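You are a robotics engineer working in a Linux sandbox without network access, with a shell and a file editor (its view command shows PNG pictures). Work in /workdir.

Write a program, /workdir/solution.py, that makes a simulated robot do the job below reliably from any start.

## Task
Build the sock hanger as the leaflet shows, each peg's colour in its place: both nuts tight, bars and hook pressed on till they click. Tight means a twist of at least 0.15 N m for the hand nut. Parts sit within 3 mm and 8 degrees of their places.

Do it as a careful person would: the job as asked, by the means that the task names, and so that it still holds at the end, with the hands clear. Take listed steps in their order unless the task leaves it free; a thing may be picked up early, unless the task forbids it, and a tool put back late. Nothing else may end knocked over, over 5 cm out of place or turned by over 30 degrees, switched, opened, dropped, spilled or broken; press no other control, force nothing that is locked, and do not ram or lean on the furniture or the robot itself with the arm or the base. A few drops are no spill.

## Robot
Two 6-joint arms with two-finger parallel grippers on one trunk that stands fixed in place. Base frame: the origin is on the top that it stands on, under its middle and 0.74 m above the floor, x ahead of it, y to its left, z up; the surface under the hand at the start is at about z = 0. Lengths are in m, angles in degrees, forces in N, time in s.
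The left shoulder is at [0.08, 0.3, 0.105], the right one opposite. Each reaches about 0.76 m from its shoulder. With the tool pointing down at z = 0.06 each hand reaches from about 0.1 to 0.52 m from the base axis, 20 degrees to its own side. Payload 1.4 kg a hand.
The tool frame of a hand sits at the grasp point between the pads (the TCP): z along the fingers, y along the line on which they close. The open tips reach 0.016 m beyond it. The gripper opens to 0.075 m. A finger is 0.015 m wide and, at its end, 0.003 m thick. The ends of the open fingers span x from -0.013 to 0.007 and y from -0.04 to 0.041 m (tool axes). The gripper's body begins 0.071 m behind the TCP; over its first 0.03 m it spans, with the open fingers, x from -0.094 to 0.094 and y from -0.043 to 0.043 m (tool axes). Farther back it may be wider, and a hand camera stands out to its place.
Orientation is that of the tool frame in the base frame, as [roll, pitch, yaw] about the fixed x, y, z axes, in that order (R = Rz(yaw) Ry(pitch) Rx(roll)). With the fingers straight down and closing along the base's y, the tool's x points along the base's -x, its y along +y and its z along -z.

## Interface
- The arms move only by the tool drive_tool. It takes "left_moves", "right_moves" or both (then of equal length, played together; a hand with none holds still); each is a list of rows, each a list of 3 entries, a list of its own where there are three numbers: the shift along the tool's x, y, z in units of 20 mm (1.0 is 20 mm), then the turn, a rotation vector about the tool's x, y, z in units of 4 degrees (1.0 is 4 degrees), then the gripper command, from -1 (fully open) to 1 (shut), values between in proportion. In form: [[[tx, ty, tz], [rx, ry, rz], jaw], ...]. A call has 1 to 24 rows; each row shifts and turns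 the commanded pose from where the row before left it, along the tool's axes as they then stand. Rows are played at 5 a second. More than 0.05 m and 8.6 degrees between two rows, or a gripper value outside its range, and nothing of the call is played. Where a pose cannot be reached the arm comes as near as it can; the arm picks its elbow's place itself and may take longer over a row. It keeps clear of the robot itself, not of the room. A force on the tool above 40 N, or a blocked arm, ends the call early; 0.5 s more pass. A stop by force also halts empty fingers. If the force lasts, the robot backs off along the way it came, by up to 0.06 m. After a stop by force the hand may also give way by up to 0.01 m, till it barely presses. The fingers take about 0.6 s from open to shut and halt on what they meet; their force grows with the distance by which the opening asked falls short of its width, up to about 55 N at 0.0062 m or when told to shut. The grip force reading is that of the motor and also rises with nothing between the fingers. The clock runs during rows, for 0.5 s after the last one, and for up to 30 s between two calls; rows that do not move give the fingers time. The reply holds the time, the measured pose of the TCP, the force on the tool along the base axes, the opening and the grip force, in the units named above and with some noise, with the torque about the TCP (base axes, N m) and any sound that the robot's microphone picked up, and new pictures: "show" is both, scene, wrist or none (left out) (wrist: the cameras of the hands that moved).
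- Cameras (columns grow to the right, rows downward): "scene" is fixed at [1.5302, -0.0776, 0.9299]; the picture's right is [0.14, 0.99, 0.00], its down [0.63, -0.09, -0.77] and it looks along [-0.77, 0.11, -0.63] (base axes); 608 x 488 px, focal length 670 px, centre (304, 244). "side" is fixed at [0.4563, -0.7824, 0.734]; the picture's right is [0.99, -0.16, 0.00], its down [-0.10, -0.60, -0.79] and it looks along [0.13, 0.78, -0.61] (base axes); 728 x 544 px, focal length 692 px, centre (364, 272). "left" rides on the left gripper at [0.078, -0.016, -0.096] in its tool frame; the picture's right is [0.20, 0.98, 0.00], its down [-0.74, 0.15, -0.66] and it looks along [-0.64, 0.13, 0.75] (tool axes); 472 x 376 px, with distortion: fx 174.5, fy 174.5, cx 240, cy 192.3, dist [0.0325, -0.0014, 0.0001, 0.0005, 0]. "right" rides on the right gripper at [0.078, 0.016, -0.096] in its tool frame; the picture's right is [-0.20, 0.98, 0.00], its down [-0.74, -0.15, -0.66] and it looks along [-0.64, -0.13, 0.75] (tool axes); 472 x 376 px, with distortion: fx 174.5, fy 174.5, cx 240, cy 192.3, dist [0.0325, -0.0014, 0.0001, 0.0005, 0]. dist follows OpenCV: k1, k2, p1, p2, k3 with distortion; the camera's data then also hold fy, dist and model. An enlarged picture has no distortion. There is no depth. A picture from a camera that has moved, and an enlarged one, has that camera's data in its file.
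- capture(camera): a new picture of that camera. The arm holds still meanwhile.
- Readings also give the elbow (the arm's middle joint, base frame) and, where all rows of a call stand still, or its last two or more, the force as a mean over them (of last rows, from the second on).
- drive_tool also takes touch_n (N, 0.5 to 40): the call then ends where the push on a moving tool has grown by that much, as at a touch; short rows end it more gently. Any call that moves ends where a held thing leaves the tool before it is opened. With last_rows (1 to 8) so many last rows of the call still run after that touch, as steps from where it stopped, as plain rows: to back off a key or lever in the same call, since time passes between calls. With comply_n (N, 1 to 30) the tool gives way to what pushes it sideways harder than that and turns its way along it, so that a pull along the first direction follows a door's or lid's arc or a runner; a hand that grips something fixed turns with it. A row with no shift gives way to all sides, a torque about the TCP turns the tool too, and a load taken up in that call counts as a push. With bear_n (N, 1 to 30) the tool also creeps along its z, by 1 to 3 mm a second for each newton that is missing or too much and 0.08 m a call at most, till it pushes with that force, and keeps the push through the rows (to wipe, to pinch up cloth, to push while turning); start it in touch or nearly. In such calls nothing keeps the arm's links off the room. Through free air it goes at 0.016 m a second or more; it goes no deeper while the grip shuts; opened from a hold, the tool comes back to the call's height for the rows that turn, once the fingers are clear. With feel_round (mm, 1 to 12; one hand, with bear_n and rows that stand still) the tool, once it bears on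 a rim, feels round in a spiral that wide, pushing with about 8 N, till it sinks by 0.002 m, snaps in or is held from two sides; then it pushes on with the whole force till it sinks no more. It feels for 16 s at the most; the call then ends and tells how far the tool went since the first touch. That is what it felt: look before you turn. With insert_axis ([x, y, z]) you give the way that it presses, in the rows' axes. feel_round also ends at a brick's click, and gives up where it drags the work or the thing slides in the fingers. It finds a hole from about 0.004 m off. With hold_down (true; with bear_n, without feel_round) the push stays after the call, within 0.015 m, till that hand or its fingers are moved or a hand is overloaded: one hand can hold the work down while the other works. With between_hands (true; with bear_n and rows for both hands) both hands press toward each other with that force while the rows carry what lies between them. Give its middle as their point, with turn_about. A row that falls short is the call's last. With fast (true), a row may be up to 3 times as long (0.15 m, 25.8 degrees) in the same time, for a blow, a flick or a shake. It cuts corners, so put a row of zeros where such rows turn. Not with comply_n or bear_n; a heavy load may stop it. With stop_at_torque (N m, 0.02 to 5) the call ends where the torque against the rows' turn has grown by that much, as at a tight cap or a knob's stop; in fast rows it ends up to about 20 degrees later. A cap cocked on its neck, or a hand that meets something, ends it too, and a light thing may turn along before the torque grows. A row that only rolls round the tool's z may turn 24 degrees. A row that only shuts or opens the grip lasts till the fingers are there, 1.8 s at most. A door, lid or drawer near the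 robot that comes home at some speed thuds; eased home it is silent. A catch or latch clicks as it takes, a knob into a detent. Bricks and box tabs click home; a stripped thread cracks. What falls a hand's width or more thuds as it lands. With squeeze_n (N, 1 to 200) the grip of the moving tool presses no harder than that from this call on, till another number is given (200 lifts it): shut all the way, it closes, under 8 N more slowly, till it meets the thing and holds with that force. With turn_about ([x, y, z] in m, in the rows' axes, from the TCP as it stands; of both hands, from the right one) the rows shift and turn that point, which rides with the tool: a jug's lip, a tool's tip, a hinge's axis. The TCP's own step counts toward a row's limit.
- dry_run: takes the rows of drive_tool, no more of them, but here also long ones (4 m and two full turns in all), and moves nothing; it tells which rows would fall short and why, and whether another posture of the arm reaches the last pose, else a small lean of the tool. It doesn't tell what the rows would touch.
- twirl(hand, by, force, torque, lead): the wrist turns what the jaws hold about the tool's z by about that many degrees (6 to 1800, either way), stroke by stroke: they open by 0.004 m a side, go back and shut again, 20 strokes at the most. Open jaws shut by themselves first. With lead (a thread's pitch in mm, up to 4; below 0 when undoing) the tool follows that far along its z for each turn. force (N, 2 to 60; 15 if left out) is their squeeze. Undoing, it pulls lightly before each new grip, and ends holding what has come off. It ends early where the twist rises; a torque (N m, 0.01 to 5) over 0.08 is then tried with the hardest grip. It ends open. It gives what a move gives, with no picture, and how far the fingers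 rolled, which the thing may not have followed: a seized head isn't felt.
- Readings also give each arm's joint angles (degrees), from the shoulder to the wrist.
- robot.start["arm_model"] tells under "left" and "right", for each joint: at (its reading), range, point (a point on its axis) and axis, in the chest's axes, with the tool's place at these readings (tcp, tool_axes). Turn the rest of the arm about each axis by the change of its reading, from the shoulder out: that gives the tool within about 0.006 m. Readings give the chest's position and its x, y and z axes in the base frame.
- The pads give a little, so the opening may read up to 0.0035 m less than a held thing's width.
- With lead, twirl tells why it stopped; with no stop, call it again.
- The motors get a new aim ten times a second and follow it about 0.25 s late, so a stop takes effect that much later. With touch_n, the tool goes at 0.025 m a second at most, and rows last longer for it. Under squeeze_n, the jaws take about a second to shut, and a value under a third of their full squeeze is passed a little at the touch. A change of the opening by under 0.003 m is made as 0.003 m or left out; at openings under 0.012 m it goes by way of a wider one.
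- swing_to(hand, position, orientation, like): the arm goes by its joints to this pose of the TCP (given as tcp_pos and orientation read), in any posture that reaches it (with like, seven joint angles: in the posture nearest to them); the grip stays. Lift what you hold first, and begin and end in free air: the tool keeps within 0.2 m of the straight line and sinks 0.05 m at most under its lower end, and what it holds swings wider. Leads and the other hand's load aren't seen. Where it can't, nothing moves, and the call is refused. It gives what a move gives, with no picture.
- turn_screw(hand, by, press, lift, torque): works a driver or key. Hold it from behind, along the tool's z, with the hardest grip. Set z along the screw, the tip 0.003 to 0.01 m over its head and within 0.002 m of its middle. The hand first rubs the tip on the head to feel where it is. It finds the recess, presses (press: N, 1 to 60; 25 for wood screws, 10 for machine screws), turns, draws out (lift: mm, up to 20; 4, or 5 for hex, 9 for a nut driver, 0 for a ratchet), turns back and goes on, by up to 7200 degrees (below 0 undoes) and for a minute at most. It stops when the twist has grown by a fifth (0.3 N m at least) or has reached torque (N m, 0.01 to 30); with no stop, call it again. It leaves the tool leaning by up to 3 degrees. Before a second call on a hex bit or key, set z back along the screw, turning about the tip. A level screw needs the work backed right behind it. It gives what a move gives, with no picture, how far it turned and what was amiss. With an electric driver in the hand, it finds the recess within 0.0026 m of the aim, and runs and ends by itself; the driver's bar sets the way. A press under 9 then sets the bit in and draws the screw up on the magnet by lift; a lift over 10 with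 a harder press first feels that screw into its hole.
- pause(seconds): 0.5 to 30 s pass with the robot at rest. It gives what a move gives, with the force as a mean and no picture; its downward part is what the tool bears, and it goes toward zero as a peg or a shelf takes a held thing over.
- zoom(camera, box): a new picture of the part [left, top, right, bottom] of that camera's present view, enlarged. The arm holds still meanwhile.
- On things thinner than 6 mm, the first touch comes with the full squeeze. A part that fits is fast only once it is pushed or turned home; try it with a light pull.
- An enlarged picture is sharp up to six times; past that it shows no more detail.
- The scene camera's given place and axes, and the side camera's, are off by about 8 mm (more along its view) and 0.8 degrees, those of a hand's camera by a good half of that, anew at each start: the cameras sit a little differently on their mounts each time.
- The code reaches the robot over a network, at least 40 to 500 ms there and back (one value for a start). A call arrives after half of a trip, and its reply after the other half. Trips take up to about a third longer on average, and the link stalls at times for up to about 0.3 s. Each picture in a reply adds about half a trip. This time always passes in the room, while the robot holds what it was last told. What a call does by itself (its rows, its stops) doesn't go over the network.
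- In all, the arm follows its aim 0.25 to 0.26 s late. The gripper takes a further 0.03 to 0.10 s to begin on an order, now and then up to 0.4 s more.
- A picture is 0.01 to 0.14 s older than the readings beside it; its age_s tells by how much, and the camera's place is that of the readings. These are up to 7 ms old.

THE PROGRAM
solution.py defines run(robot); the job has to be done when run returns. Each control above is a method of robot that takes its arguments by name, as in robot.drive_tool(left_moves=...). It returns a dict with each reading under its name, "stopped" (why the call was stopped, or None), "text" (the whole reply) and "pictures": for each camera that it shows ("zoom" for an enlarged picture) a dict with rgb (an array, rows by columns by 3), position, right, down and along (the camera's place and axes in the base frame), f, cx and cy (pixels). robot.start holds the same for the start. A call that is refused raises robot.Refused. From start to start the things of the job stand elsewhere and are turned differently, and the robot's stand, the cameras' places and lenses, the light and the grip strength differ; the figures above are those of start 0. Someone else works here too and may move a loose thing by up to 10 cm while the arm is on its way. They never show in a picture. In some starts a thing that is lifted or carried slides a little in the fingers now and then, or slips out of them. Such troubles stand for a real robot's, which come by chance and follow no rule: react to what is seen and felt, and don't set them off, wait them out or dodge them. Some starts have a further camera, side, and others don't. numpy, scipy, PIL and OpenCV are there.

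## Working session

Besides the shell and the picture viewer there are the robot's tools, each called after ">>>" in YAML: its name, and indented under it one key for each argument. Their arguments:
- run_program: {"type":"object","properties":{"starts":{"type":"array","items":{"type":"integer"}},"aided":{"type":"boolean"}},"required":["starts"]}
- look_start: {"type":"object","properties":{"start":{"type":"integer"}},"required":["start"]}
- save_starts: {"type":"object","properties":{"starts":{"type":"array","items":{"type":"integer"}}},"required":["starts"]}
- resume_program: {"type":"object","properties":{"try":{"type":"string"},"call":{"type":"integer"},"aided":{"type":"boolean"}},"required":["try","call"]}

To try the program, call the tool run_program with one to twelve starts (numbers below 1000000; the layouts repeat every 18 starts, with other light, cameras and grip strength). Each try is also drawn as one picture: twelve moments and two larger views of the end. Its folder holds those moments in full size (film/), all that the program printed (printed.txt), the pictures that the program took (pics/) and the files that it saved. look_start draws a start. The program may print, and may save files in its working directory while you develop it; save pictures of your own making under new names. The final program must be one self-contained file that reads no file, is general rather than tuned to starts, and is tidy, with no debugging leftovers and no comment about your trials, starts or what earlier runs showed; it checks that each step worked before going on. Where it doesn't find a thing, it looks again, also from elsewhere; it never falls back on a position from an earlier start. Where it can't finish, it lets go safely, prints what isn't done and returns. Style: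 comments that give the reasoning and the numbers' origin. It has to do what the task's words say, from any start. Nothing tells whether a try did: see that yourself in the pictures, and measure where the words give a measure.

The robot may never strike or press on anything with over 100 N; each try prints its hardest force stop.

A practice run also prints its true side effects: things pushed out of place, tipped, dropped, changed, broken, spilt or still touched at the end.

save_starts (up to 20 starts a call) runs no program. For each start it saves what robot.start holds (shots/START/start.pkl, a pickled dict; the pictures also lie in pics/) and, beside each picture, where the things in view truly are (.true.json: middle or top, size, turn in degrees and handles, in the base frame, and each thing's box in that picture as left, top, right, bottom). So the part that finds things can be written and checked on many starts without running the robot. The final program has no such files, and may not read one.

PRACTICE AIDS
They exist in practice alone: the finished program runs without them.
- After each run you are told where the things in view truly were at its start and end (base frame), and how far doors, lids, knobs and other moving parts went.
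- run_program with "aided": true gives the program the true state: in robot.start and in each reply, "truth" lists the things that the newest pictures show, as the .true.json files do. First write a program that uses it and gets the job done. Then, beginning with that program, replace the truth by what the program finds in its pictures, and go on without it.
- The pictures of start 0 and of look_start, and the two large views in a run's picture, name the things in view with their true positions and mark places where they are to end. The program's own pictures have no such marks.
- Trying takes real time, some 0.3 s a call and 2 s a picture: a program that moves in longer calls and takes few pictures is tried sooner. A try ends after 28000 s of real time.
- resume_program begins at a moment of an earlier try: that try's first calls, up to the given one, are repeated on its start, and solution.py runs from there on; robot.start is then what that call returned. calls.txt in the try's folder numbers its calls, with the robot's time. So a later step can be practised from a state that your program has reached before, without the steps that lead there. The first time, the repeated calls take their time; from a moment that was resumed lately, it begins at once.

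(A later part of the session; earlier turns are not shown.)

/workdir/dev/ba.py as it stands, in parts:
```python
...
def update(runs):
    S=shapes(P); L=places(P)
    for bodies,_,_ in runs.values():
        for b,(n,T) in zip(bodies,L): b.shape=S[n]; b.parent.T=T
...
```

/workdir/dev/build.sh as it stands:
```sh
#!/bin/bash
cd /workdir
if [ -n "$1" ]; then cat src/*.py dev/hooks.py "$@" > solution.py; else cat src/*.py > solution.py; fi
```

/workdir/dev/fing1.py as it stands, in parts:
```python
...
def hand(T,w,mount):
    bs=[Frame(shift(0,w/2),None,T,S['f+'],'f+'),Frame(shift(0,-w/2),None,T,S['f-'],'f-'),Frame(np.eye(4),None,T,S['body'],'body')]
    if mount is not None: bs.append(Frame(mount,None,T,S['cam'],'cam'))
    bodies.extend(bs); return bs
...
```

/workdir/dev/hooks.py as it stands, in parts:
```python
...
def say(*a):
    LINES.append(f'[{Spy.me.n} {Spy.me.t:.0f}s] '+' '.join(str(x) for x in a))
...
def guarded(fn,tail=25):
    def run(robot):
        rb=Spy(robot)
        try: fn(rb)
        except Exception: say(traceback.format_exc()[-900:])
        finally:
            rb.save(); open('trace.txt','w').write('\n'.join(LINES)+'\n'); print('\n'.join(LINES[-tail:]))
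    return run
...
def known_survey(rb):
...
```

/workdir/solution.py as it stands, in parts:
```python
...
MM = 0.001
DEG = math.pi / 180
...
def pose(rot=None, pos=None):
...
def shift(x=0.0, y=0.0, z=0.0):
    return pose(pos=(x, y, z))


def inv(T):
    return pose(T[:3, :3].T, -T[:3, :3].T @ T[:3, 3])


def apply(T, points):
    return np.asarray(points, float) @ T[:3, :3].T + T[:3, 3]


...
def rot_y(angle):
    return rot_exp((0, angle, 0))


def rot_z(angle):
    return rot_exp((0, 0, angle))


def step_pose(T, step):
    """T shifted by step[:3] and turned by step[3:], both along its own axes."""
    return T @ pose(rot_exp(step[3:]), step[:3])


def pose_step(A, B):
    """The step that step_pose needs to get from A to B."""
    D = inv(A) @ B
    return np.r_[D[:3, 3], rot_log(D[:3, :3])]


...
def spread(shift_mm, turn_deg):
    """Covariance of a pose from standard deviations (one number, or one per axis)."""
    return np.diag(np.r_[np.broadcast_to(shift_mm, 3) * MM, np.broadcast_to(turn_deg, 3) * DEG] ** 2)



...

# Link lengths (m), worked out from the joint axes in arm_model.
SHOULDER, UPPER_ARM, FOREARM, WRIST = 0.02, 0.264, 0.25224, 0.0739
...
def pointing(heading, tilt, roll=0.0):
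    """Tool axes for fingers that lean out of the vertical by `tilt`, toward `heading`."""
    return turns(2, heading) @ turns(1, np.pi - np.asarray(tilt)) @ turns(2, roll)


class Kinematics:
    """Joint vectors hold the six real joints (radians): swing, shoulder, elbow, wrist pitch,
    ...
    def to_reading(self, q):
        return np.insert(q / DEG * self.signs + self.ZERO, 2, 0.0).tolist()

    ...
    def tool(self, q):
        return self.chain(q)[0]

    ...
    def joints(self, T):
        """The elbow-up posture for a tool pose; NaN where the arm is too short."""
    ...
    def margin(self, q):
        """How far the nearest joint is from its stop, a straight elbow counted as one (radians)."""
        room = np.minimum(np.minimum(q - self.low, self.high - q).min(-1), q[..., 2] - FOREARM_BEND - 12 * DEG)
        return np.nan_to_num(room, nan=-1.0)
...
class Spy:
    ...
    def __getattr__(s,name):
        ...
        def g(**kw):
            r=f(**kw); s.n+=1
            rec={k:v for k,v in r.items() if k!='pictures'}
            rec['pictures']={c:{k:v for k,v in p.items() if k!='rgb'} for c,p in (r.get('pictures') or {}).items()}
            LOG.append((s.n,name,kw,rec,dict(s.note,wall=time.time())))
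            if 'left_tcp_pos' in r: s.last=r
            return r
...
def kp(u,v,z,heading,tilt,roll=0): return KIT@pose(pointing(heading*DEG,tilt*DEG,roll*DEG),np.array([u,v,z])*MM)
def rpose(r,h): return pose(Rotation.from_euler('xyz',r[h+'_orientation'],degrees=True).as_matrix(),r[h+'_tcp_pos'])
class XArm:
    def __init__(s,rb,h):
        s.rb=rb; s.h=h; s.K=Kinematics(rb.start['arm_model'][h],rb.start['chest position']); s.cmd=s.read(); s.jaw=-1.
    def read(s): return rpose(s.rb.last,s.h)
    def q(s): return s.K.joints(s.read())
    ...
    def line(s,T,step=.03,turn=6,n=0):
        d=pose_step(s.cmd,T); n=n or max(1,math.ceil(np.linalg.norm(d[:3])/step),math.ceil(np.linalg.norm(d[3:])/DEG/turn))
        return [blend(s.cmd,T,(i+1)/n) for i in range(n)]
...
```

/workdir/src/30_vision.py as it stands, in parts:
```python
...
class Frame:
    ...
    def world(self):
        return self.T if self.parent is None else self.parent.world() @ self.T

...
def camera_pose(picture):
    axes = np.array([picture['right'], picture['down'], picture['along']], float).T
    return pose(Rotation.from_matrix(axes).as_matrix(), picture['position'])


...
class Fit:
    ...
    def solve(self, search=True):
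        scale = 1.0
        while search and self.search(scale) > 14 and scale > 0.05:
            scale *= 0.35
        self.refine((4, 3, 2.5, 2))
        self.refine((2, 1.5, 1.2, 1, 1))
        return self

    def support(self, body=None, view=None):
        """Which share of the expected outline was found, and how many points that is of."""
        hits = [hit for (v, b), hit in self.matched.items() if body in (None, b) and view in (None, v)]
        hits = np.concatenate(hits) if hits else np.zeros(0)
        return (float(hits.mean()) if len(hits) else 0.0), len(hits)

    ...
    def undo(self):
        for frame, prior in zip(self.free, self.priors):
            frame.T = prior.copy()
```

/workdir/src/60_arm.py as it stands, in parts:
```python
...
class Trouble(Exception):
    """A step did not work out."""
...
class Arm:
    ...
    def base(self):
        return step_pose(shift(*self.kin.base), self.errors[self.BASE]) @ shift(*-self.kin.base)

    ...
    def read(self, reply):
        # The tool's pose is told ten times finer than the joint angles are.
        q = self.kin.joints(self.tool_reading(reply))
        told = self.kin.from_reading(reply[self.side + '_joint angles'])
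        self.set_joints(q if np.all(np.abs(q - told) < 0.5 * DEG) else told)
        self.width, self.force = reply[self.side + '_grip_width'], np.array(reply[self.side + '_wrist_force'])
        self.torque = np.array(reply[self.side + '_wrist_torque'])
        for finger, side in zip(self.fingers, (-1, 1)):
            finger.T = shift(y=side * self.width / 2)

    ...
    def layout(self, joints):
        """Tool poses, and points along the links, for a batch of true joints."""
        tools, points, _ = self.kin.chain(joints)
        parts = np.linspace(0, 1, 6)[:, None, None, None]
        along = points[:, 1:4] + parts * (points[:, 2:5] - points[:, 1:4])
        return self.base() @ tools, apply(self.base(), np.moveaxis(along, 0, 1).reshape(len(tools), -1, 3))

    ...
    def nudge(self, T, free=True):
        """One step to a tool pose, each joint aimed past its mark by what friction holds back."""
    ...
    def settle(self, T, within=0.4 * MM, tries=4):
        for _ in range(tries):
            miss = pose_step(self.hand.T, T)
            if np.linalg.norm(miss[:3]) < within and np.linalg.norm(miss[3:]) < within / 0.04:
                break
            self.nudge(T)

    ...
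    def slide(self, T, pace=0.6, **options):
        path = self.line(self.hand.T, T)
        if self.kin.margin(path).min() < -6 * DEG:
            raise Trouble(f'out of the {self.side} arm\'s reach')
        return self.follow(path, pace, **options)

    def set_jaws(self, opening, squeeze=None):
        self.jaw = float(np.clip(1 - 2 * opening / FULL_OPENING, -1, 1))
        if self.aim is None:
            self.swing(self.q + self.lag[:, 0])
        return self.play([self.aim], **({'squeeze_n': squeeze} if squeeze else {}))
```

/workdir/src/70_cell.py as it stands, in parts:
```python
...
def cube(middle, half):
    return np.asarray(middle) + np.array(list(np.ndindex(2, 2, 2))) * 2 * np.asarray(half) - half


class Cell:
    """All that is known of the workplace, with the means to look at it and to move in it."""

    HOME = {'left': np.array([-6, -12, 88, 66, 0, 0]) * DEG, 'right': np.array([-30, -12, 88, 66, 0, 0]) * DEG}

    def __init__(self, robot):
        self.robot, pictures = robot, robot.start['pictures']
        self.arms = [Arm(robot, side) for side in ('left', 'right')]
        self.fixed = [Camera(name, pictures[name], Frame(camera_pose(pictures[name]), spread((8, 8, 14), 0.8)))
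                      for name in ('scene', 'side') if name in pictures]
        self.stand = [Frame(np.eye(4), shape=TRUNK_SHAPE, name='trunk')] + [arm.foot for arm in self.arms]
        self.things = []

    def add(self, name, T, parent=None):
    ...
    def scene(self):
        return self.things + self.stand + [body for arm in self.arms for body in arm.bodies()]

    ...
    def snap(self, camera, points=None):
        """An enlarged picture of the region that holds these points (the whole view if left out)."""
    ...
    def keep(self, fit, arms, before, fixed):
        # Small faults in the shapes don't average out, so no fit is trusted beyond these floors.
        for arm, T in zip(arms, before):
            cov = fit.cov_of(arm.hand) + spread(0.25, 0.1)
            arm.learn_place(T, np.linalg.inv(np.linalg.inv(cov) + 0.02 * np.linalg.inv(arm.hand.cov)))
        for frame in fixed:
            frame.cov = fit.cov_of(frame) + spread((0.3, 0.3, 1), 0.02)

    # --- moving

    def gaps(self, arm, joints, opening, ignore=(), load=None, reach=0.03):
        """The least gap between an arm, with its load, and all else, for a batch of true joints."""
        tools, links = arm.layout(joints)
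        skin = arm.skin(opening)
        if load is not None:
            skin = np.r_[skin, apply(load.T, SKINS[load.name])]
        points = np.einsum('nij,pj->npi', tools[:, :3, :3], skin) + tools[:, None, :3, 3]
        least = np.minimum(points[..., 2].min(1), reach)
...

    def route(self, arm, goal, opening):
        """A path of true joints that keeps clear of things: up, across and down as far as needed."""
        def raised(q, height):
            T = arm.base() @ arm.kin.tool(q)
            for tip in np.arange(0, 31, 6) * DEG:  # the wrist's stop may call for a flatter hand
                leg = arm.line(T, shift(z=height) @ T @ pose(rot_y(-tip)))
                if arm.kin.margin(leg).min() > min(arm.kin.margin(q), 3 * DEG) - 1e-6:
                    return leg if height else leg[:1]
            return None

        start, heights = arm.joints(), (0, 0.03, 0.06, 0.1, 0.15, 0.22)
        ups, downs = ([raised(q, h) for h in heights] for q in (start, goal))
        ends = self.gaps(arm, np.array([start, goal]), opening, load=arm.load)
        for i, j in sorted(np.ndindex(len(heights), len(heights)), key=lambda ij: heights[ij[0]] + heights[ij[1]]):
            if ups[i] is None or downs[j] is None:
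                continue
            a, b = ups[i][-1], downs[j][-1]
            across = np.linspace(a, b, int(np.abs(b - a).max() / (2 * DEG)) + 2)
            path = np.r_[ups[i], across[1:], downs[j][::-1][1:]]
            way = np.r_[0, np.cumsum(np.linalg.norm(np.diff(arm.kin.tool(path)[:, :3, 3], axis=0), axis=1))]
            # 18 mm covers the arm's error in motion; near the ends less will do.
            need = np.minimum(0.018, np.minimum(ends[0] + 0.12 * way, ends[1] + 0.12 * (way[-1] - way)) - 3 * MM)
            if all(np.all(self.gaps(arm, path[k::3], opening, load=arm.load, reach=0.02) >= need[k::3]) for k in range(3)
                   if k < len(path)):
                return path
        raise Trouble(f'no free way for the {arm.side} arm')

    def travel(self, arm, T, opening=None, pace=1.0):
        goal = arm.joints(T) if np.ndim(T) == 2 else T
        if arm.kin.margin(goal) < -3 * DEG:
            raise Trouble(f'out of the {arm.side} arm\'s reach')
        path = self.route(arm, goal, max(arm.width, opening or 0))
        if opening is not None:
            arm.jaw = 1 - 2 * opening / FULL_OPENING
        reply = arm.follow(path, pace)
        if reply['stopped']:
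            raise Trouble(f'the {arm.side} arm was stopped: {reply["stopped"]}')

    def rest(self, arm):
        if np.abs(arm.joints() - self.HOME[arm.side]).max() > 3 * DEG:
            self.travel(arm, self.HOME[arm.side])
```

```bash
cd /workdir; python3 - <<'E'
s=open('src/70_cell.py').read()
a=s.index("    def route(self"); b=s.index("    def travel(")
s=s[:a]+'''    def ways_up(self, arm, q, roam):
        """Paths that raise the hand from q: straight ones, or if `roam`, bent ones found at random."""
        T, legs = arm.base() @ arm.kin.tool(q), [q[None]]
        for height in (0.02, 0.04, 0.07, 0.1, 0.15, 0.22):
            for tip in (0,) if roam else np.arange(0, 31, 6) * DEG:  # the joints' stops may call for a flatter hand
                leg = arm.line(T, shift(z=height) @ T @ pose(rot_y(-tip)))
                if arm.kin.margin(leg).min() > min(arm.kin.margin(q), 3 * DEG) - 1e-6:
                    legs.append(leg)
                    break
        if not roam:
            return legs
        ends = legs[-1][-1] + self.random.uniform(-25, 25, (8000, 6)) * DEG
        tools, body = arm.layout(ends)[0], arm.load or arm.fingers[0]
        lowest = (tools[:, 2, :3] @ apply(body.T, body.shape.corners).T).min(1) + tools[:, 2, 3]
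        level = (tools[:, :3, :3] @ T[2, :3])[:, 2] > math.cos(22 * DEG)
        ends = ends[(lowest > 0.135) & level & (arm.kin.margin(ends) > 5 * DEG)]
        ends = ends[np.argsort(np.linalg.norm(ends - legs[-1][-1], axis=1))[:40]]
        return legs + [np.r_[legs[-1], joint_line(legs[-1][-1], end)[1:]] for end in ends]

    def route(self, arm, goal, opening, room):
        """A path of true joints that keeps `room` from things, or near its ends what these have."""
        start = arm.joints()
        ends = self.gaps(arm, np.array([start, goal]), opening, load=arm.load)
        tips = arm.kin.tool(np.array([start, goal]))[:, :3, 3]

        def free(path):
            away = np.linalg.norm(arm.kin.tool(path)[:, None, :3, 3] - tips, axis=2)
            need = np.minimum(room, (ends - 3 * MM + 0.12 * away).min(1))
            return all(np.all(self.gaps(arm, path[k::3], opening, load=arm.load, reach=room) >= need[k::3])
                       for k in range(min(3, len(path))))

        for roam in (False, True):
            ups, downs = ([leg for leg in self.ways_up(arm, q, roam) if free(leg)][:12] for q in (start, goal))
            paths = [(up, joint_line(up[-1], down[-1]), down) for up in ups for down in downs]
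            for up, across, down in sorted(paths, key=lambda legs: sum(map(len, legs))):
                if free(across):
                    return np.r_[up, across[1:], down[::-1][1:]]
        raise Trouble(f'no free way for the {arm.side} arm')

'''+s[b:]
s=s.replace("def travel(self, arm, T, opening=None, pace=1.0):","def travel(self, arm, T, opening=None, pace=1.0, room=0.018):")
s=s.replace("max(arm.width, opening or 0))","max(arm.width, opening or 0), room)")
s=s.replace('''class Cell:''','''def joint_line(a, b):
    return np.linspace(a, b, int(np.abs(b - a).max() / (2 * DEG)) + 2)


class Cell:''')
s=s.replace("        self.things = []\n","        self.things, self.random = [], np.random.default_rng(0)\n")
s=s.replace('''    # --- moving
''','''    def find_mount(self, arm):
        """The fingers, open and nearly shut, show where the camera truly sits on the hand."""
        for opening in (FULL_OPENING, 0.02):
            arm.set_jaws(opening)
            tips = np.concatenate([apply(finger.world(), cube((-0.02, 0, -0.012), (0.032, 0.014, 0.034))) for finger in arm.fingers])
            fit = Fit([self.snap(arm.camera, tips)], arm.fingers, self.scene(), [arm.camera.frame]).solve()
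            if fit.support()[0] < 0.4:
                fit.undo()
                return False
            arm.camera.frame.cov = fit.cov + spread(0.4, 0.1)
        return True

    # --- moving
''')
open('src/70_cell.py','w').write(s)
E
cat > dev/e8.py <<'E'
def leaf_grip(c,L,T):
    for t,x in ((60,-10),(62,-15),(65,-15),(65,-30),(68,-30)):
        G=LEAFLET_BOARD@pose(pointing(0,t*DEG),np.array([x,-1.5,301-12])*MM)
        if L.kin.margin(L.joints(shift(z=.04)@T@G))>8*DEG: break
    say('leaf grip',t,x); return G
def main(rb):
    c=known_survey(rb); L,R=c.arms; lf=c.leaflet
    L.slide(shift(z=.04)@L.hand.T); R.slide(shift(0,-.01,.03)@R.hand.T); c.rest(R); say('mount R',c.find_mount(R))
    c.travel(L,np.array([60,-20,95,72,0,0])*DEG); say('mount L',c.find_mount(L)); c.snap(L.camera)
    refs=[b for b in c.things if b is not lf]
    rng=np.random.default_rng(1)
    for k,T in enumerate((kp(-300,30,190,30,25),kp(-135,82,190,0,35),kp(-30,60,150,10,45),kp(-150,-60,190,10,40))):
        rb.note['phase']='look'; c.travel(L,T,.03); c.fit([c.snap(L.camera)],[],refs).keep()
        if k in (1,2):
            rb.note['phase']='nudge'; P=L.hand.T; E=[]
            for d in (3,3,1,1,.5,.5,0,0):
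                P=shift(*(np.r_[rng.normal(size=2)*d/1.4,-2-d]*MM))@P
                for i in range(2): L.nudge(P); E.append(np.linalg.norm(pose_step(L.hand.T,P)[:3])*1e3)
            say('nudge',np.round(E,1),'band',L.lag[:,1]/DEG)
            c.fit([c.snap(L.camera)],[],refs).keep()
    rb.note['phase']='leaf'
    G=leaf_grip(c,L,lf.T); up=lf.T[:3,:3]@LEAFLET_BOARD[:3,2]; n=lf.T[:3,:3]@LEAFLET_BOARD[:3,1]
    hover=shift(*(up*.05-.0*n))@lf.T@G@pose(rot_y(-12*DEG))@shift(z=-.02)
    c.travel(L,hover,.045); lf.cov=spread((4,4,.01),(.01,.01,1))
    c.fit([c.snap(L.camera),c.snap(c.fixed[0],apply(lf.T,lf.shape.corners))],[lf],c.things).keep()
    T0=lf.T.copy()
    L.slide(shift(*(-.006*n))@T0@G); L.settle(T0@G,1.5*MM,2); say('force',L.force); f0=L.force
    c.snap(c.fixed[0],cube(L.hand.T[:3,3],.13))
    L.set_jaws(0); say('width',L.width,L.force)
    lf.T=inv(L.hand.T)@lf.T; lf.parent=L.hand; L.load=lf
    L.slide(shift(z=.035)@L.hand.T,.3); say('lifted',L.force,L.torque,pose_step(T0,lf.world())*MMD,(L.aim-L.q)/DEG)
    lf.cov=spread(3,3); f=Fit([c.snap(k,apply(lf.world(),lf.shape.corners)) for k in c.fixed],[lf],c.scene(),[lf]).solve(); say('seen',pose_step(T0,lf.world())*MMD)
    park=pose(rot_z(12*DEG),(.16,.545,0))@shift(y=.09)
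    c.travel(L,shift(z=.05)@park@inv(lf.T),pace=.6,room=.025); say('carried',L.force,(L.aim-L.q)/DEG)
    for k in c.fixed: c.snap(k)
    L.slide(shift(z=-.005)@park@inv(lf.T),.3); say('down',L.force,pose_step(park,lf.world())*MMD)
    c.snap(L.camera)
    L.set_jaws(.045); lf.T=park; lf.parent=None; L.load=None
    up=lf.T[:3,:3]@LEAFLET_BOARD[:3,2]; n=lf.T[:3,:3]@LEAFLET_BOARD[:3,1]
    L.slide(shift(*(up*.07-.006*n))@L.hand.T); c.snap(L.camera); c.rest(L)
    for k in c.fixed: c.snap(k)
run=guarded(main,60)
E
cat > dev/mock.py <<'E'
"""Kinematic stand-in for the robot: catches Python errors and joint limits before a real run."""
import pickle,sys,os,numpy as np,time
src=open('solution.py').read(); G={}; exec(compile(src,'solution.py','exec'),G); globals().update({k:v for k,v in G.items() if not k.startswith('__')})
class Mock:
    class Refused(Exception): pass
    def __init__(s,n=1):
        s.start=pickle.load(open(f'shots/{n}/start.pkl','rb')); s.t=0; s.n=0; s.pics=0; s.w={'left':.075,'right':.075}
        s.T={h:pose(Rotation.from_euler('xyz',s.start[h+'_orientation'],degrees=True).as_matrix(),s.start[h+'_tcp_pos']) for h in ('left','right')}
        s.K={h:Kinematics(s.start['arm_model'][h],s.start['chest position']) for h in s.T}
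        s.mount={h:inv(s.T[h])@camera_pose(s.start['pictures'][h]) for h in s.T}
        s.q={h:s.K[h].joints(s.T[h]) for h in s.T}
    def track(s,h):
        c=s.K[h].joints(s.T[h]); assert np.all(np.isfinite(c)); s.q[h]=np.clip(s.q[h],c-Arm.BAND,c+Arm.BAND)
    def reply(s,show=()):
        r={k:v for k,v in s.start.items() if k not in('pictures','arm_model')}; r['time']=s.t; s.n+=1; r['pictures']={}; R={}
        for h in s.T:
            R[h]=T=s.K[h].tool(s.q[h]); r[h+'_grip_width']=s.w[h]
            r[h+'_tcp_pos']=T[:3,3].tolist(); r[h+'_orientation']=Rotation.from_matrix(T[:3,:3]).as_euler('xyz',degrees=True).tolist(); r[h+'_joint angles']=s.K[h].to_reading(s.q[h])
        for c in show:
            p=dict(s.start['pictures'][c]); s.pics+=1; p['rgb']=p['rgb']*0+100
            if c in s.T:
                E=R[c]@s.mount[c]; p.update(position=E[:3,3],right=E[:3,0],down=E[:3,1],along=E[:3,2])
            r['pictures'][c]=p
        return r
    def drive_tool(s,left_moves=None,right_moves=None,show=None,**kw):
        for h,rows in (('left',left_moves),('right',right_moves)):
            if rows is None: continue
            assert 1<=len(rows)<=24
            k=3 if kw.get('fast') else 1
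            for t,w,j in rows:
                assert np.linalg.norm(t)*.02<=.05*k and np.linalg.norm(w)*4<=8.6*k and -1<=j<=1,(t,w,j)
                s.T[h]=step_pose(s.T[h],np.r_[np.array(t)*.02,np.array(w)*4*DEG]); assert s.K[h].margin(s.K[h].joints(s.T[h]))>-.2; s.track(h); s.w[h]=(1-j)/2*.075
            n=len(rows)
        s.t+=.2*n+.7; return s.reply([h for h,m in (('left',left_moves),('right',right_moves)) if m] if show=='wrist' else ())
    def swing_to(s,hand,position,orientation,like=None):
        s.T[hand]=pose(Rotation.from_euler('xyz',orientation,degrees=True).as_matrix(),position); s.t+=1; s.track(hand); return s.reply()
    def pause(s,seconds): s.t+=seconds; return s.reply()
    def capture(s,camera): return s.reply([camera])
    def zoom(s,camera,box):
        r=s.reply([camera]); s.t+=.2; return {'stopped':None,'text':'','pictures':{'zoom':r['pictures'][camera]}}
# blank pictures: fits change nothing and claim success
_real=Fit.search
Fit.search=lambda self,scale:(_real(self,scale) if self.views[0].rgb.std()>1 else 0)
_sup=Fit.support
Fit.support=lambda self,body=None,view=None:(_sup(self,body,view) if self.views[0].rgb.std()>1 else (1.,200))
m=Mock(int(sys.argv[1]) if len(sys.argv)>1 else 1); os.chdir('/tmp'); t0=time.time(); run(m); print('mock ok: calls',m.n,'pictures',m.pics,'time',round(m.t),'cpu',round(time.time()-t0,1))
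E
dev/build.sh dev/e8.py; python3 dev/mock.py 1 | grep -v ' fit '; python3 dev/mock.py 2 | tail -5;  python3 dev/mock.py 11 | tail -5
```

```text
[0 0s] leaflet 0.97 [-110.86 -195.89    0.      0.     -0.     12.61]
[9 10s] mount R True
[14 15s] mount L True
[35 38s] nudge [0.  0.  0.  0.  0.1 0.1 0.  0.  0.1 0.1 0.  0.  0.  0.  0.  0. ] band [0.25 0.75 0.5  0.4  0.4  0.35]
[54 56s] nudge [0.  0.  0.  0.  0.1 0.1 0.  0.  0.  0.  0.1 0.1 0.  0.  0.2 0.2] band [0.25 0.75 0.5  0.4  0.4  0.35]
[57 58s] leaf grip 68 -30
[62 65s] force [ 0.6 -0.4  0.1]
[64 66s] width 0.0 [ 0.6 -0.4  0.1]
[65 68s] lifted [ 0.6 -0.4  0.1] [-0.01 -0.05  0.01] [ 0. -0. 35. -0. -0. -0.] [ 0.    0.75 -0.5   0.4   0.   -0.  ]
[67 68s] seen [ 0. -0. 35. -0. -0. -0.]
[67 68s] Traceback (most recent call last):
  File "solution.py", line 1189, in run
    try: fn(rb)
         ~~^^^^
  File "solution.py", line 1245, in main
    c.travel(L,shift(z=.05)@park@inv(lf.T),pace=.6,room=.025); say('carried',L.force,(L.aim-L.q)/DEG)
    ~~~~~~~~^^^^^^^^^^^^^^^^^^^^^^^^^^^^^^^^^^^^^^^^^^^^^^^^^
  File "solution.py", line 1129, in travel
    raise Trouble(f'out of the {arm.side} arm\'s reach')
Trouble: out of the left arm's reach

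mock ok: calls 67 pictures 16 time 69 cpu 2.2
  File "solution.py", line 1124, in route
    raise Trouble(f'no free way for the {arm.side} arm')
Trouble: no free way for the left arm

mock ok: calls 67 pictures 16 time 68 cpu 3.2
  File "solution.py", line 1124, in route
    raise Trouble(f'no free way for the {arm.side} arm')
Trouble: no free way for the left arm

mock ok: calls 57 pictures 11 time 58 cpu 2.2
```

```bash
cd /workdir; ls; ls src dev; wc -l src/* dev/*.py
```

```text
dev
pics
runs
shots
solution.py
src
start0
view
dev:
an5.py
ba.pkl
ba.py
ba0.py
ba2.pkl
ba2.py
build.sh
e2.py
e3.py
e4.py
e5.py
e6.py
e7.py
e8.py
env.py
explib.py
feas.py
fing.pkl
fing0.py
fing1.py
gba.py
hooks.py
jlog.py
kin0.py
leaf.py
leaf2.py
leaflets.pkl
mock.py
model.py
montage.py
tri.py
xlib.py

src:
10_math.py
20_shape.py
30_vision.py
40_kinematics.py
50_things.py
60_arm.py
70_cell.py
    89 src/10_math.py
   130 src/20_shape.py
   290 src/30_vision.py
    91 src/40_kinematics.py
   130 src/50_things.py
   253 src/60_arm.py
   156 src/70_cell.py
    11 dev/an5.py
    79 dev/ba.py
    12 dev/ba0.py
    14 dev/ba2.py
    23 dev/e2.py
    42 dev/e3.py
     8 dev/e4.py
    35 dev/e5.py
    16 dev/e6.py
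    21 dev/e7.py
    42 dev/e8.py
    24 dev/env.py
    47 dev/explib.py
    38 dev/feas.py
    24 dev/fing0.py
    49 dev/fing1.py
    34 dev/gba.py
    72 dev/hooks.py
    12 dev/jlog.py
    43 dev/kin0.py
    30 dev/leaf.py
    25 dev/leaf2.py
    46 dev/mock.py
    68 dev/model.py
    15 dev/montage.py
    11 dev/tri.py
    51 dev/xlib.py
  2031 total
```

```bash
cd /workdir; cat src/10_math.py src/20_shape.py
```

```text
import math

import cv2
import numpy as np
from scipy.spatial.transform import Rotation

MM = 0.001
DEG = math.pi / 180
UP = np.array([0.0, 0.0, 1.0])


# ---------------------------------------------------------------- poses

def pose(rot=None, pos=None):
    out = np.eye(4)
    if rot is not None:
        out[:3, :3] = rot
    if pos is not None:
        out[:3, 3] = pos
    return out


def shift(x=0.0, y=0.0, z=0.0):
    return pose(pos=(x, y, z))


def inv(T):
    return pose(T[:3, :3].T, -T[:3, :3].T @ T[:3, 3])


def apply(T, points):
    return np.asarray(points, float) @ T[:3, :3].T + T[:3, 3]


def rot_exp(vector):
    return cv2.Rodrigues(np.asarray(vector, float))[0]


def rot_log(rot):
    return Rotation.from_matrix(rot).as_rotvec()


def rot_x(angle):
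    return rot_exp((angle, 0, 0))


def rot_y(angle):
    return rot_exp((0, angle, 0))


def rot_z(angle):
    return rot_exp((0, 0, angle))


def step_pose(T, step):
    """T shifted by step[:3] and turned by step[3:], both along its own axes."""
    return T @ pose(rot_exp(step[3:]), step[:3])


def pose_step(A, B):
    """The step that step_pose needs to get from A to B."""
    D = inv(A) @ B
    return np.r_[D[:3, 3], rot_log(D[:3, :3])]


def blend(A, B, part):
    return step_pose(A, part * pose_step(A, B))


def yaw_of(T):
    return math.atan2(T[1, 0], T[0, 0])


def lean_of(T):
    return math.acos(min(1.0, T[2, 2]))


def wrap(angle, period=2 * math.pi):
    return (angle + period / 2) % period - period / 2


def unit(vectors):
    return vectors / np.maximum(np.linalg.norm(vectors, axis=-1, keepdims=True), 1e-12)


def spread(shift_mm, turn_deg):
    """Covariance of a pose from standard deviations (one number, or one per axis)."""
    return np.diag(np.r_[np.broadcast_to(shift_mm, 3) * MM, np.broadcast_to(turn_deg, 3) * DEG] ** 2)


# ---------------------------------------------------------------- shapes

# Surface colours as the cameras show them in even light (RGB).
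PAINT = {'mat': (68, 68, 76), 'table': (195, 192, 184), 'white': (215, 215, 218),
         'teal': (45, 145, 145), 'wood': (165, 122, 72), 'orange': (210, 112, 40),
         'brass': (170, 135, 40), 'grey': (120, 125, 138), 'blue': (40, 95, 190),
         'yellow': (195, 168, 40), 'red': (180, 42, 46), 'black': (26, 26, 27),
         'steel': (105, 105, 108), 'hole': (35, 25, 20), 'paper': (205, 203, 200)}
PAINTS = list(PAINT)


class Solid:
    """A convex piece between two like polygons, with its edges rounded by `r`.
    `lines` says which edges are looked for in pictures: all, the outline or none."""

    def __init__(self, low, high, paint, r=0.0, lines='all'):
        low, high = np.asarray(low, float), np.asarray(high, float)
        n, nxt = len(low), np.roll(np.arange(len(low)), -1)
        self.corners = np.r_[low, high]
        middle = self.corners.mean(0)
        normals = unit(np.r_[np.cross(high[nxt] - low, high - low[nxt]),
                             [np.cross(ring - middle, ring[nxt] - middle).sum(0) for ring in (low, high)]])
        centres = np.r_[(low + low[nxt] + high + high[nxt]) / 4, [low.mean(0), high.mean(0)]]
        normals *= np.sign(np.sum(normals * (centres - middle), 1))[:, None]
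        self.planes = np.c_[normals, (self.corners @ normals.T).max(0) + r]
        sides = normals[:n]
        self.a, self.b = np.r_[low, high, low[nxt]], np.r_[low[nxt], high[nxt], high[nxt]]
        self.n1 = np.r_[sides, sides, sides]
        self.n2 = np.r_[np.tile(normals[n], (n, 1)), np.tile(normals[n + 1], (n, 1)), sides[nxt]]
        self.ball = np.r_[middle, np.linalg.norm(self.corners - middle, axis=1).max() + r]
        self.paint, self.r, self.lines = PAINTS.index(paint), r, lines


def oblong(x, y, z):
    return [(x[0], y[0], z), (x[1], y[0], z), (x[1], y[1], z), (x[0], y[1], z)]


def about(middle, width):
    return middle - width / 2, middle + width / 2


def box(x, y, z, paint, r=0.0, lines='all'):
    """A box over the given ranges (mm)."""
    x, y, z = (np.array([min(span) + r, max(span) - r]) * MM for span in (x, y, z))
    return Solid(oblong(x, y, z[0]), oblong(x, y, z[1]), paint, r * MM, lines)


def taper(x0, y0, z0, x1, y1, z1, paint, lines='all'):
    """A piece that runs from one oblong to another (mm)."""
    return Solid(np.array(oblong(x0, y0, z0)) * MM, np.array(oblong(x1, y1, z1)) * MM, paint, 0.0, lines)


def rod(a, b, radius, paint, end_radius=None, sides=20, lines='all'):
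    """A round piece from point a to point b (mm)."""
    a, b = np.array(a, float), np.array(b, float)
    axis = unit(b - a)
    e1 = unit(np.cross(axis, (0.0, 1.0, 0.0) if abs(axis[1]) < 0.9 else (1.0, 0.0, 0.0)))
    angles = np.arange(sides) * 2 * math.pi / sides
    ring = np.outer(np.cos(angles), e1) + np.outer(np.sin(angles), np.cross(axis, e1))
    ring *= 2 / (1 + math.cos(math.pi / sides))
    return Solid((a + radius * ring) * MM, (b + (end_radius or radius) * ring) * MM, paint, 0.0, lines)


class Shape:
    """Solids gathered into arrays, for casting rays, measuring gaps and drawing edges."""

    def __init__(self, solids):
        self.solids = solids
        most = max(len(s.planes) for s in solids)
        self.planes = np.array([s.planes[np.arange(most) % len(s.planes)] for s in solids])
        self.balls = np.array([s.ball for s in solids])
        self.paints = np.array([s.paint for s in solids])
        self.a, self.b, self.n1, self.n2 = (np.concatenate([getattr(s, key) for s in solids])
                                            for key in ('a', 'b', 'n1', 'n2'))
        self.owner = np.concatenate([np.full(len(s.a), i) for i, s in enumerate(solids)])
        self.r = np.array([s.r for s in solids])[self.owner]
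        lines = np.array([s.lines for s in solids])[self.owner]
        self.drawn = lines != 'none'
        self.sharp = (lines == 'all') & (np.sum(self.n1 * self.n2, 1) < math.cos(35 * DEG))
        self.corners = np.concatenate([s.corners for s in solids])
        self.low, self.high = self.corners.min(0) - self.r.max(), self.corners.max(0) + self.r.max()
        self.middle, self.radius = (self.low + self.high) / 2, np.linalg.norm(self.high - self.low) / 2

    def cast(self, origin, rays, skip=None):
        """Distance to, and paint of, the first solid on each unit ray (inf and -1 for none)."""
        to_ball = self.balls[:, :3] - origin
        along = rays @ to_ball.T
        near = (np.sum(to_ball ** 2, 1) - along ** 2 < self.balls[:, 3] ** 2) & (along > -self.balls[:, 3])
        if skip is not None:
            near[np.arange(len(rays)), skip] = False
        ray, solid = np.nonzero(near)
        room = (self.planes[:, :, 3] - self.planes[:, :, :3] @ origin)[solid]
        rate = np.einsum('kpi,ki->kp', self.planes[solid, :, :3], rays[ray])
        at = room / np.where(np.abs(rate) < 1e-9, 1e-9, rate)
        enter = np.where(rate <= -1e-9, at, -np.inf).max(1)
        hit = (enter < np.where(rate > -1e-9, at, np.inf).min(1)) & (enter > 0)
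        order = np.argsort(-enter[hit])
        distance, paint = np.full(len(rays), np.inf), np.full(len(rays), -1)
        distance[ray[hit][order]] = enter[hit][order]
        paint[ray[hit][order]] = self.paints[solid[hit][order]]
        return distance, paint

    def gap(self, points, reach=0.05):
        """Distance of each point from the shape, somewhat short near corners; `reach` at most."""
        out = np.full(len(points), reach)
        close = np.nonzero(np.all((points > self.low - reach) & (points < self.high + reach), 1))[0]
        for solid in self.solids if len(close) else ():
            beyond = points[close] @ solid.planes[:, :3].T - solid.planes[:, 3]
            out[close] = np.minimum(out[close], beyond.max(1))
        return out

    def skin(self, spacing):
        """Points on the surface, about `spacing` apart, the corners among them."""
        points = []
        for solid in self.solids:
            low, high = np.split(solid.corners, 2)
            count = int(np.linalg.norm(high - low, axis=1).max() / spacing) + 2
            rings = [low + t * (high - low) for t in np.linspace(0, 1, count)]
            for cap in (low, high):
                count = int(np.linalg.norm(cap - cap.mean(0), axis=1).max() / spacing) + 2
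                rings += [cap.mean(0) + t * (cap - cap.mean(0)) for t in np.linspace(0, 1, count)[:-1]]
            for ring in rings:
                for a, b in zip(ring, np.roll(ring, 1, 0)):
                    points.append(np.linspace(a, b, int(np.linalg.norm(b - a) / spacing) + 1, endpoint=False))
        points = np.concatenate(points)
        points = points[np.argsort(-np.linalg.norm(points - self.middle, axis=1))]
        points = points[self.gap(points) > -self.r.max() - 0.5 * MM]
        return points[np.unique(np.floor(points / (0.8 * spacing)), axis=0, return_index=True)[1]]
```

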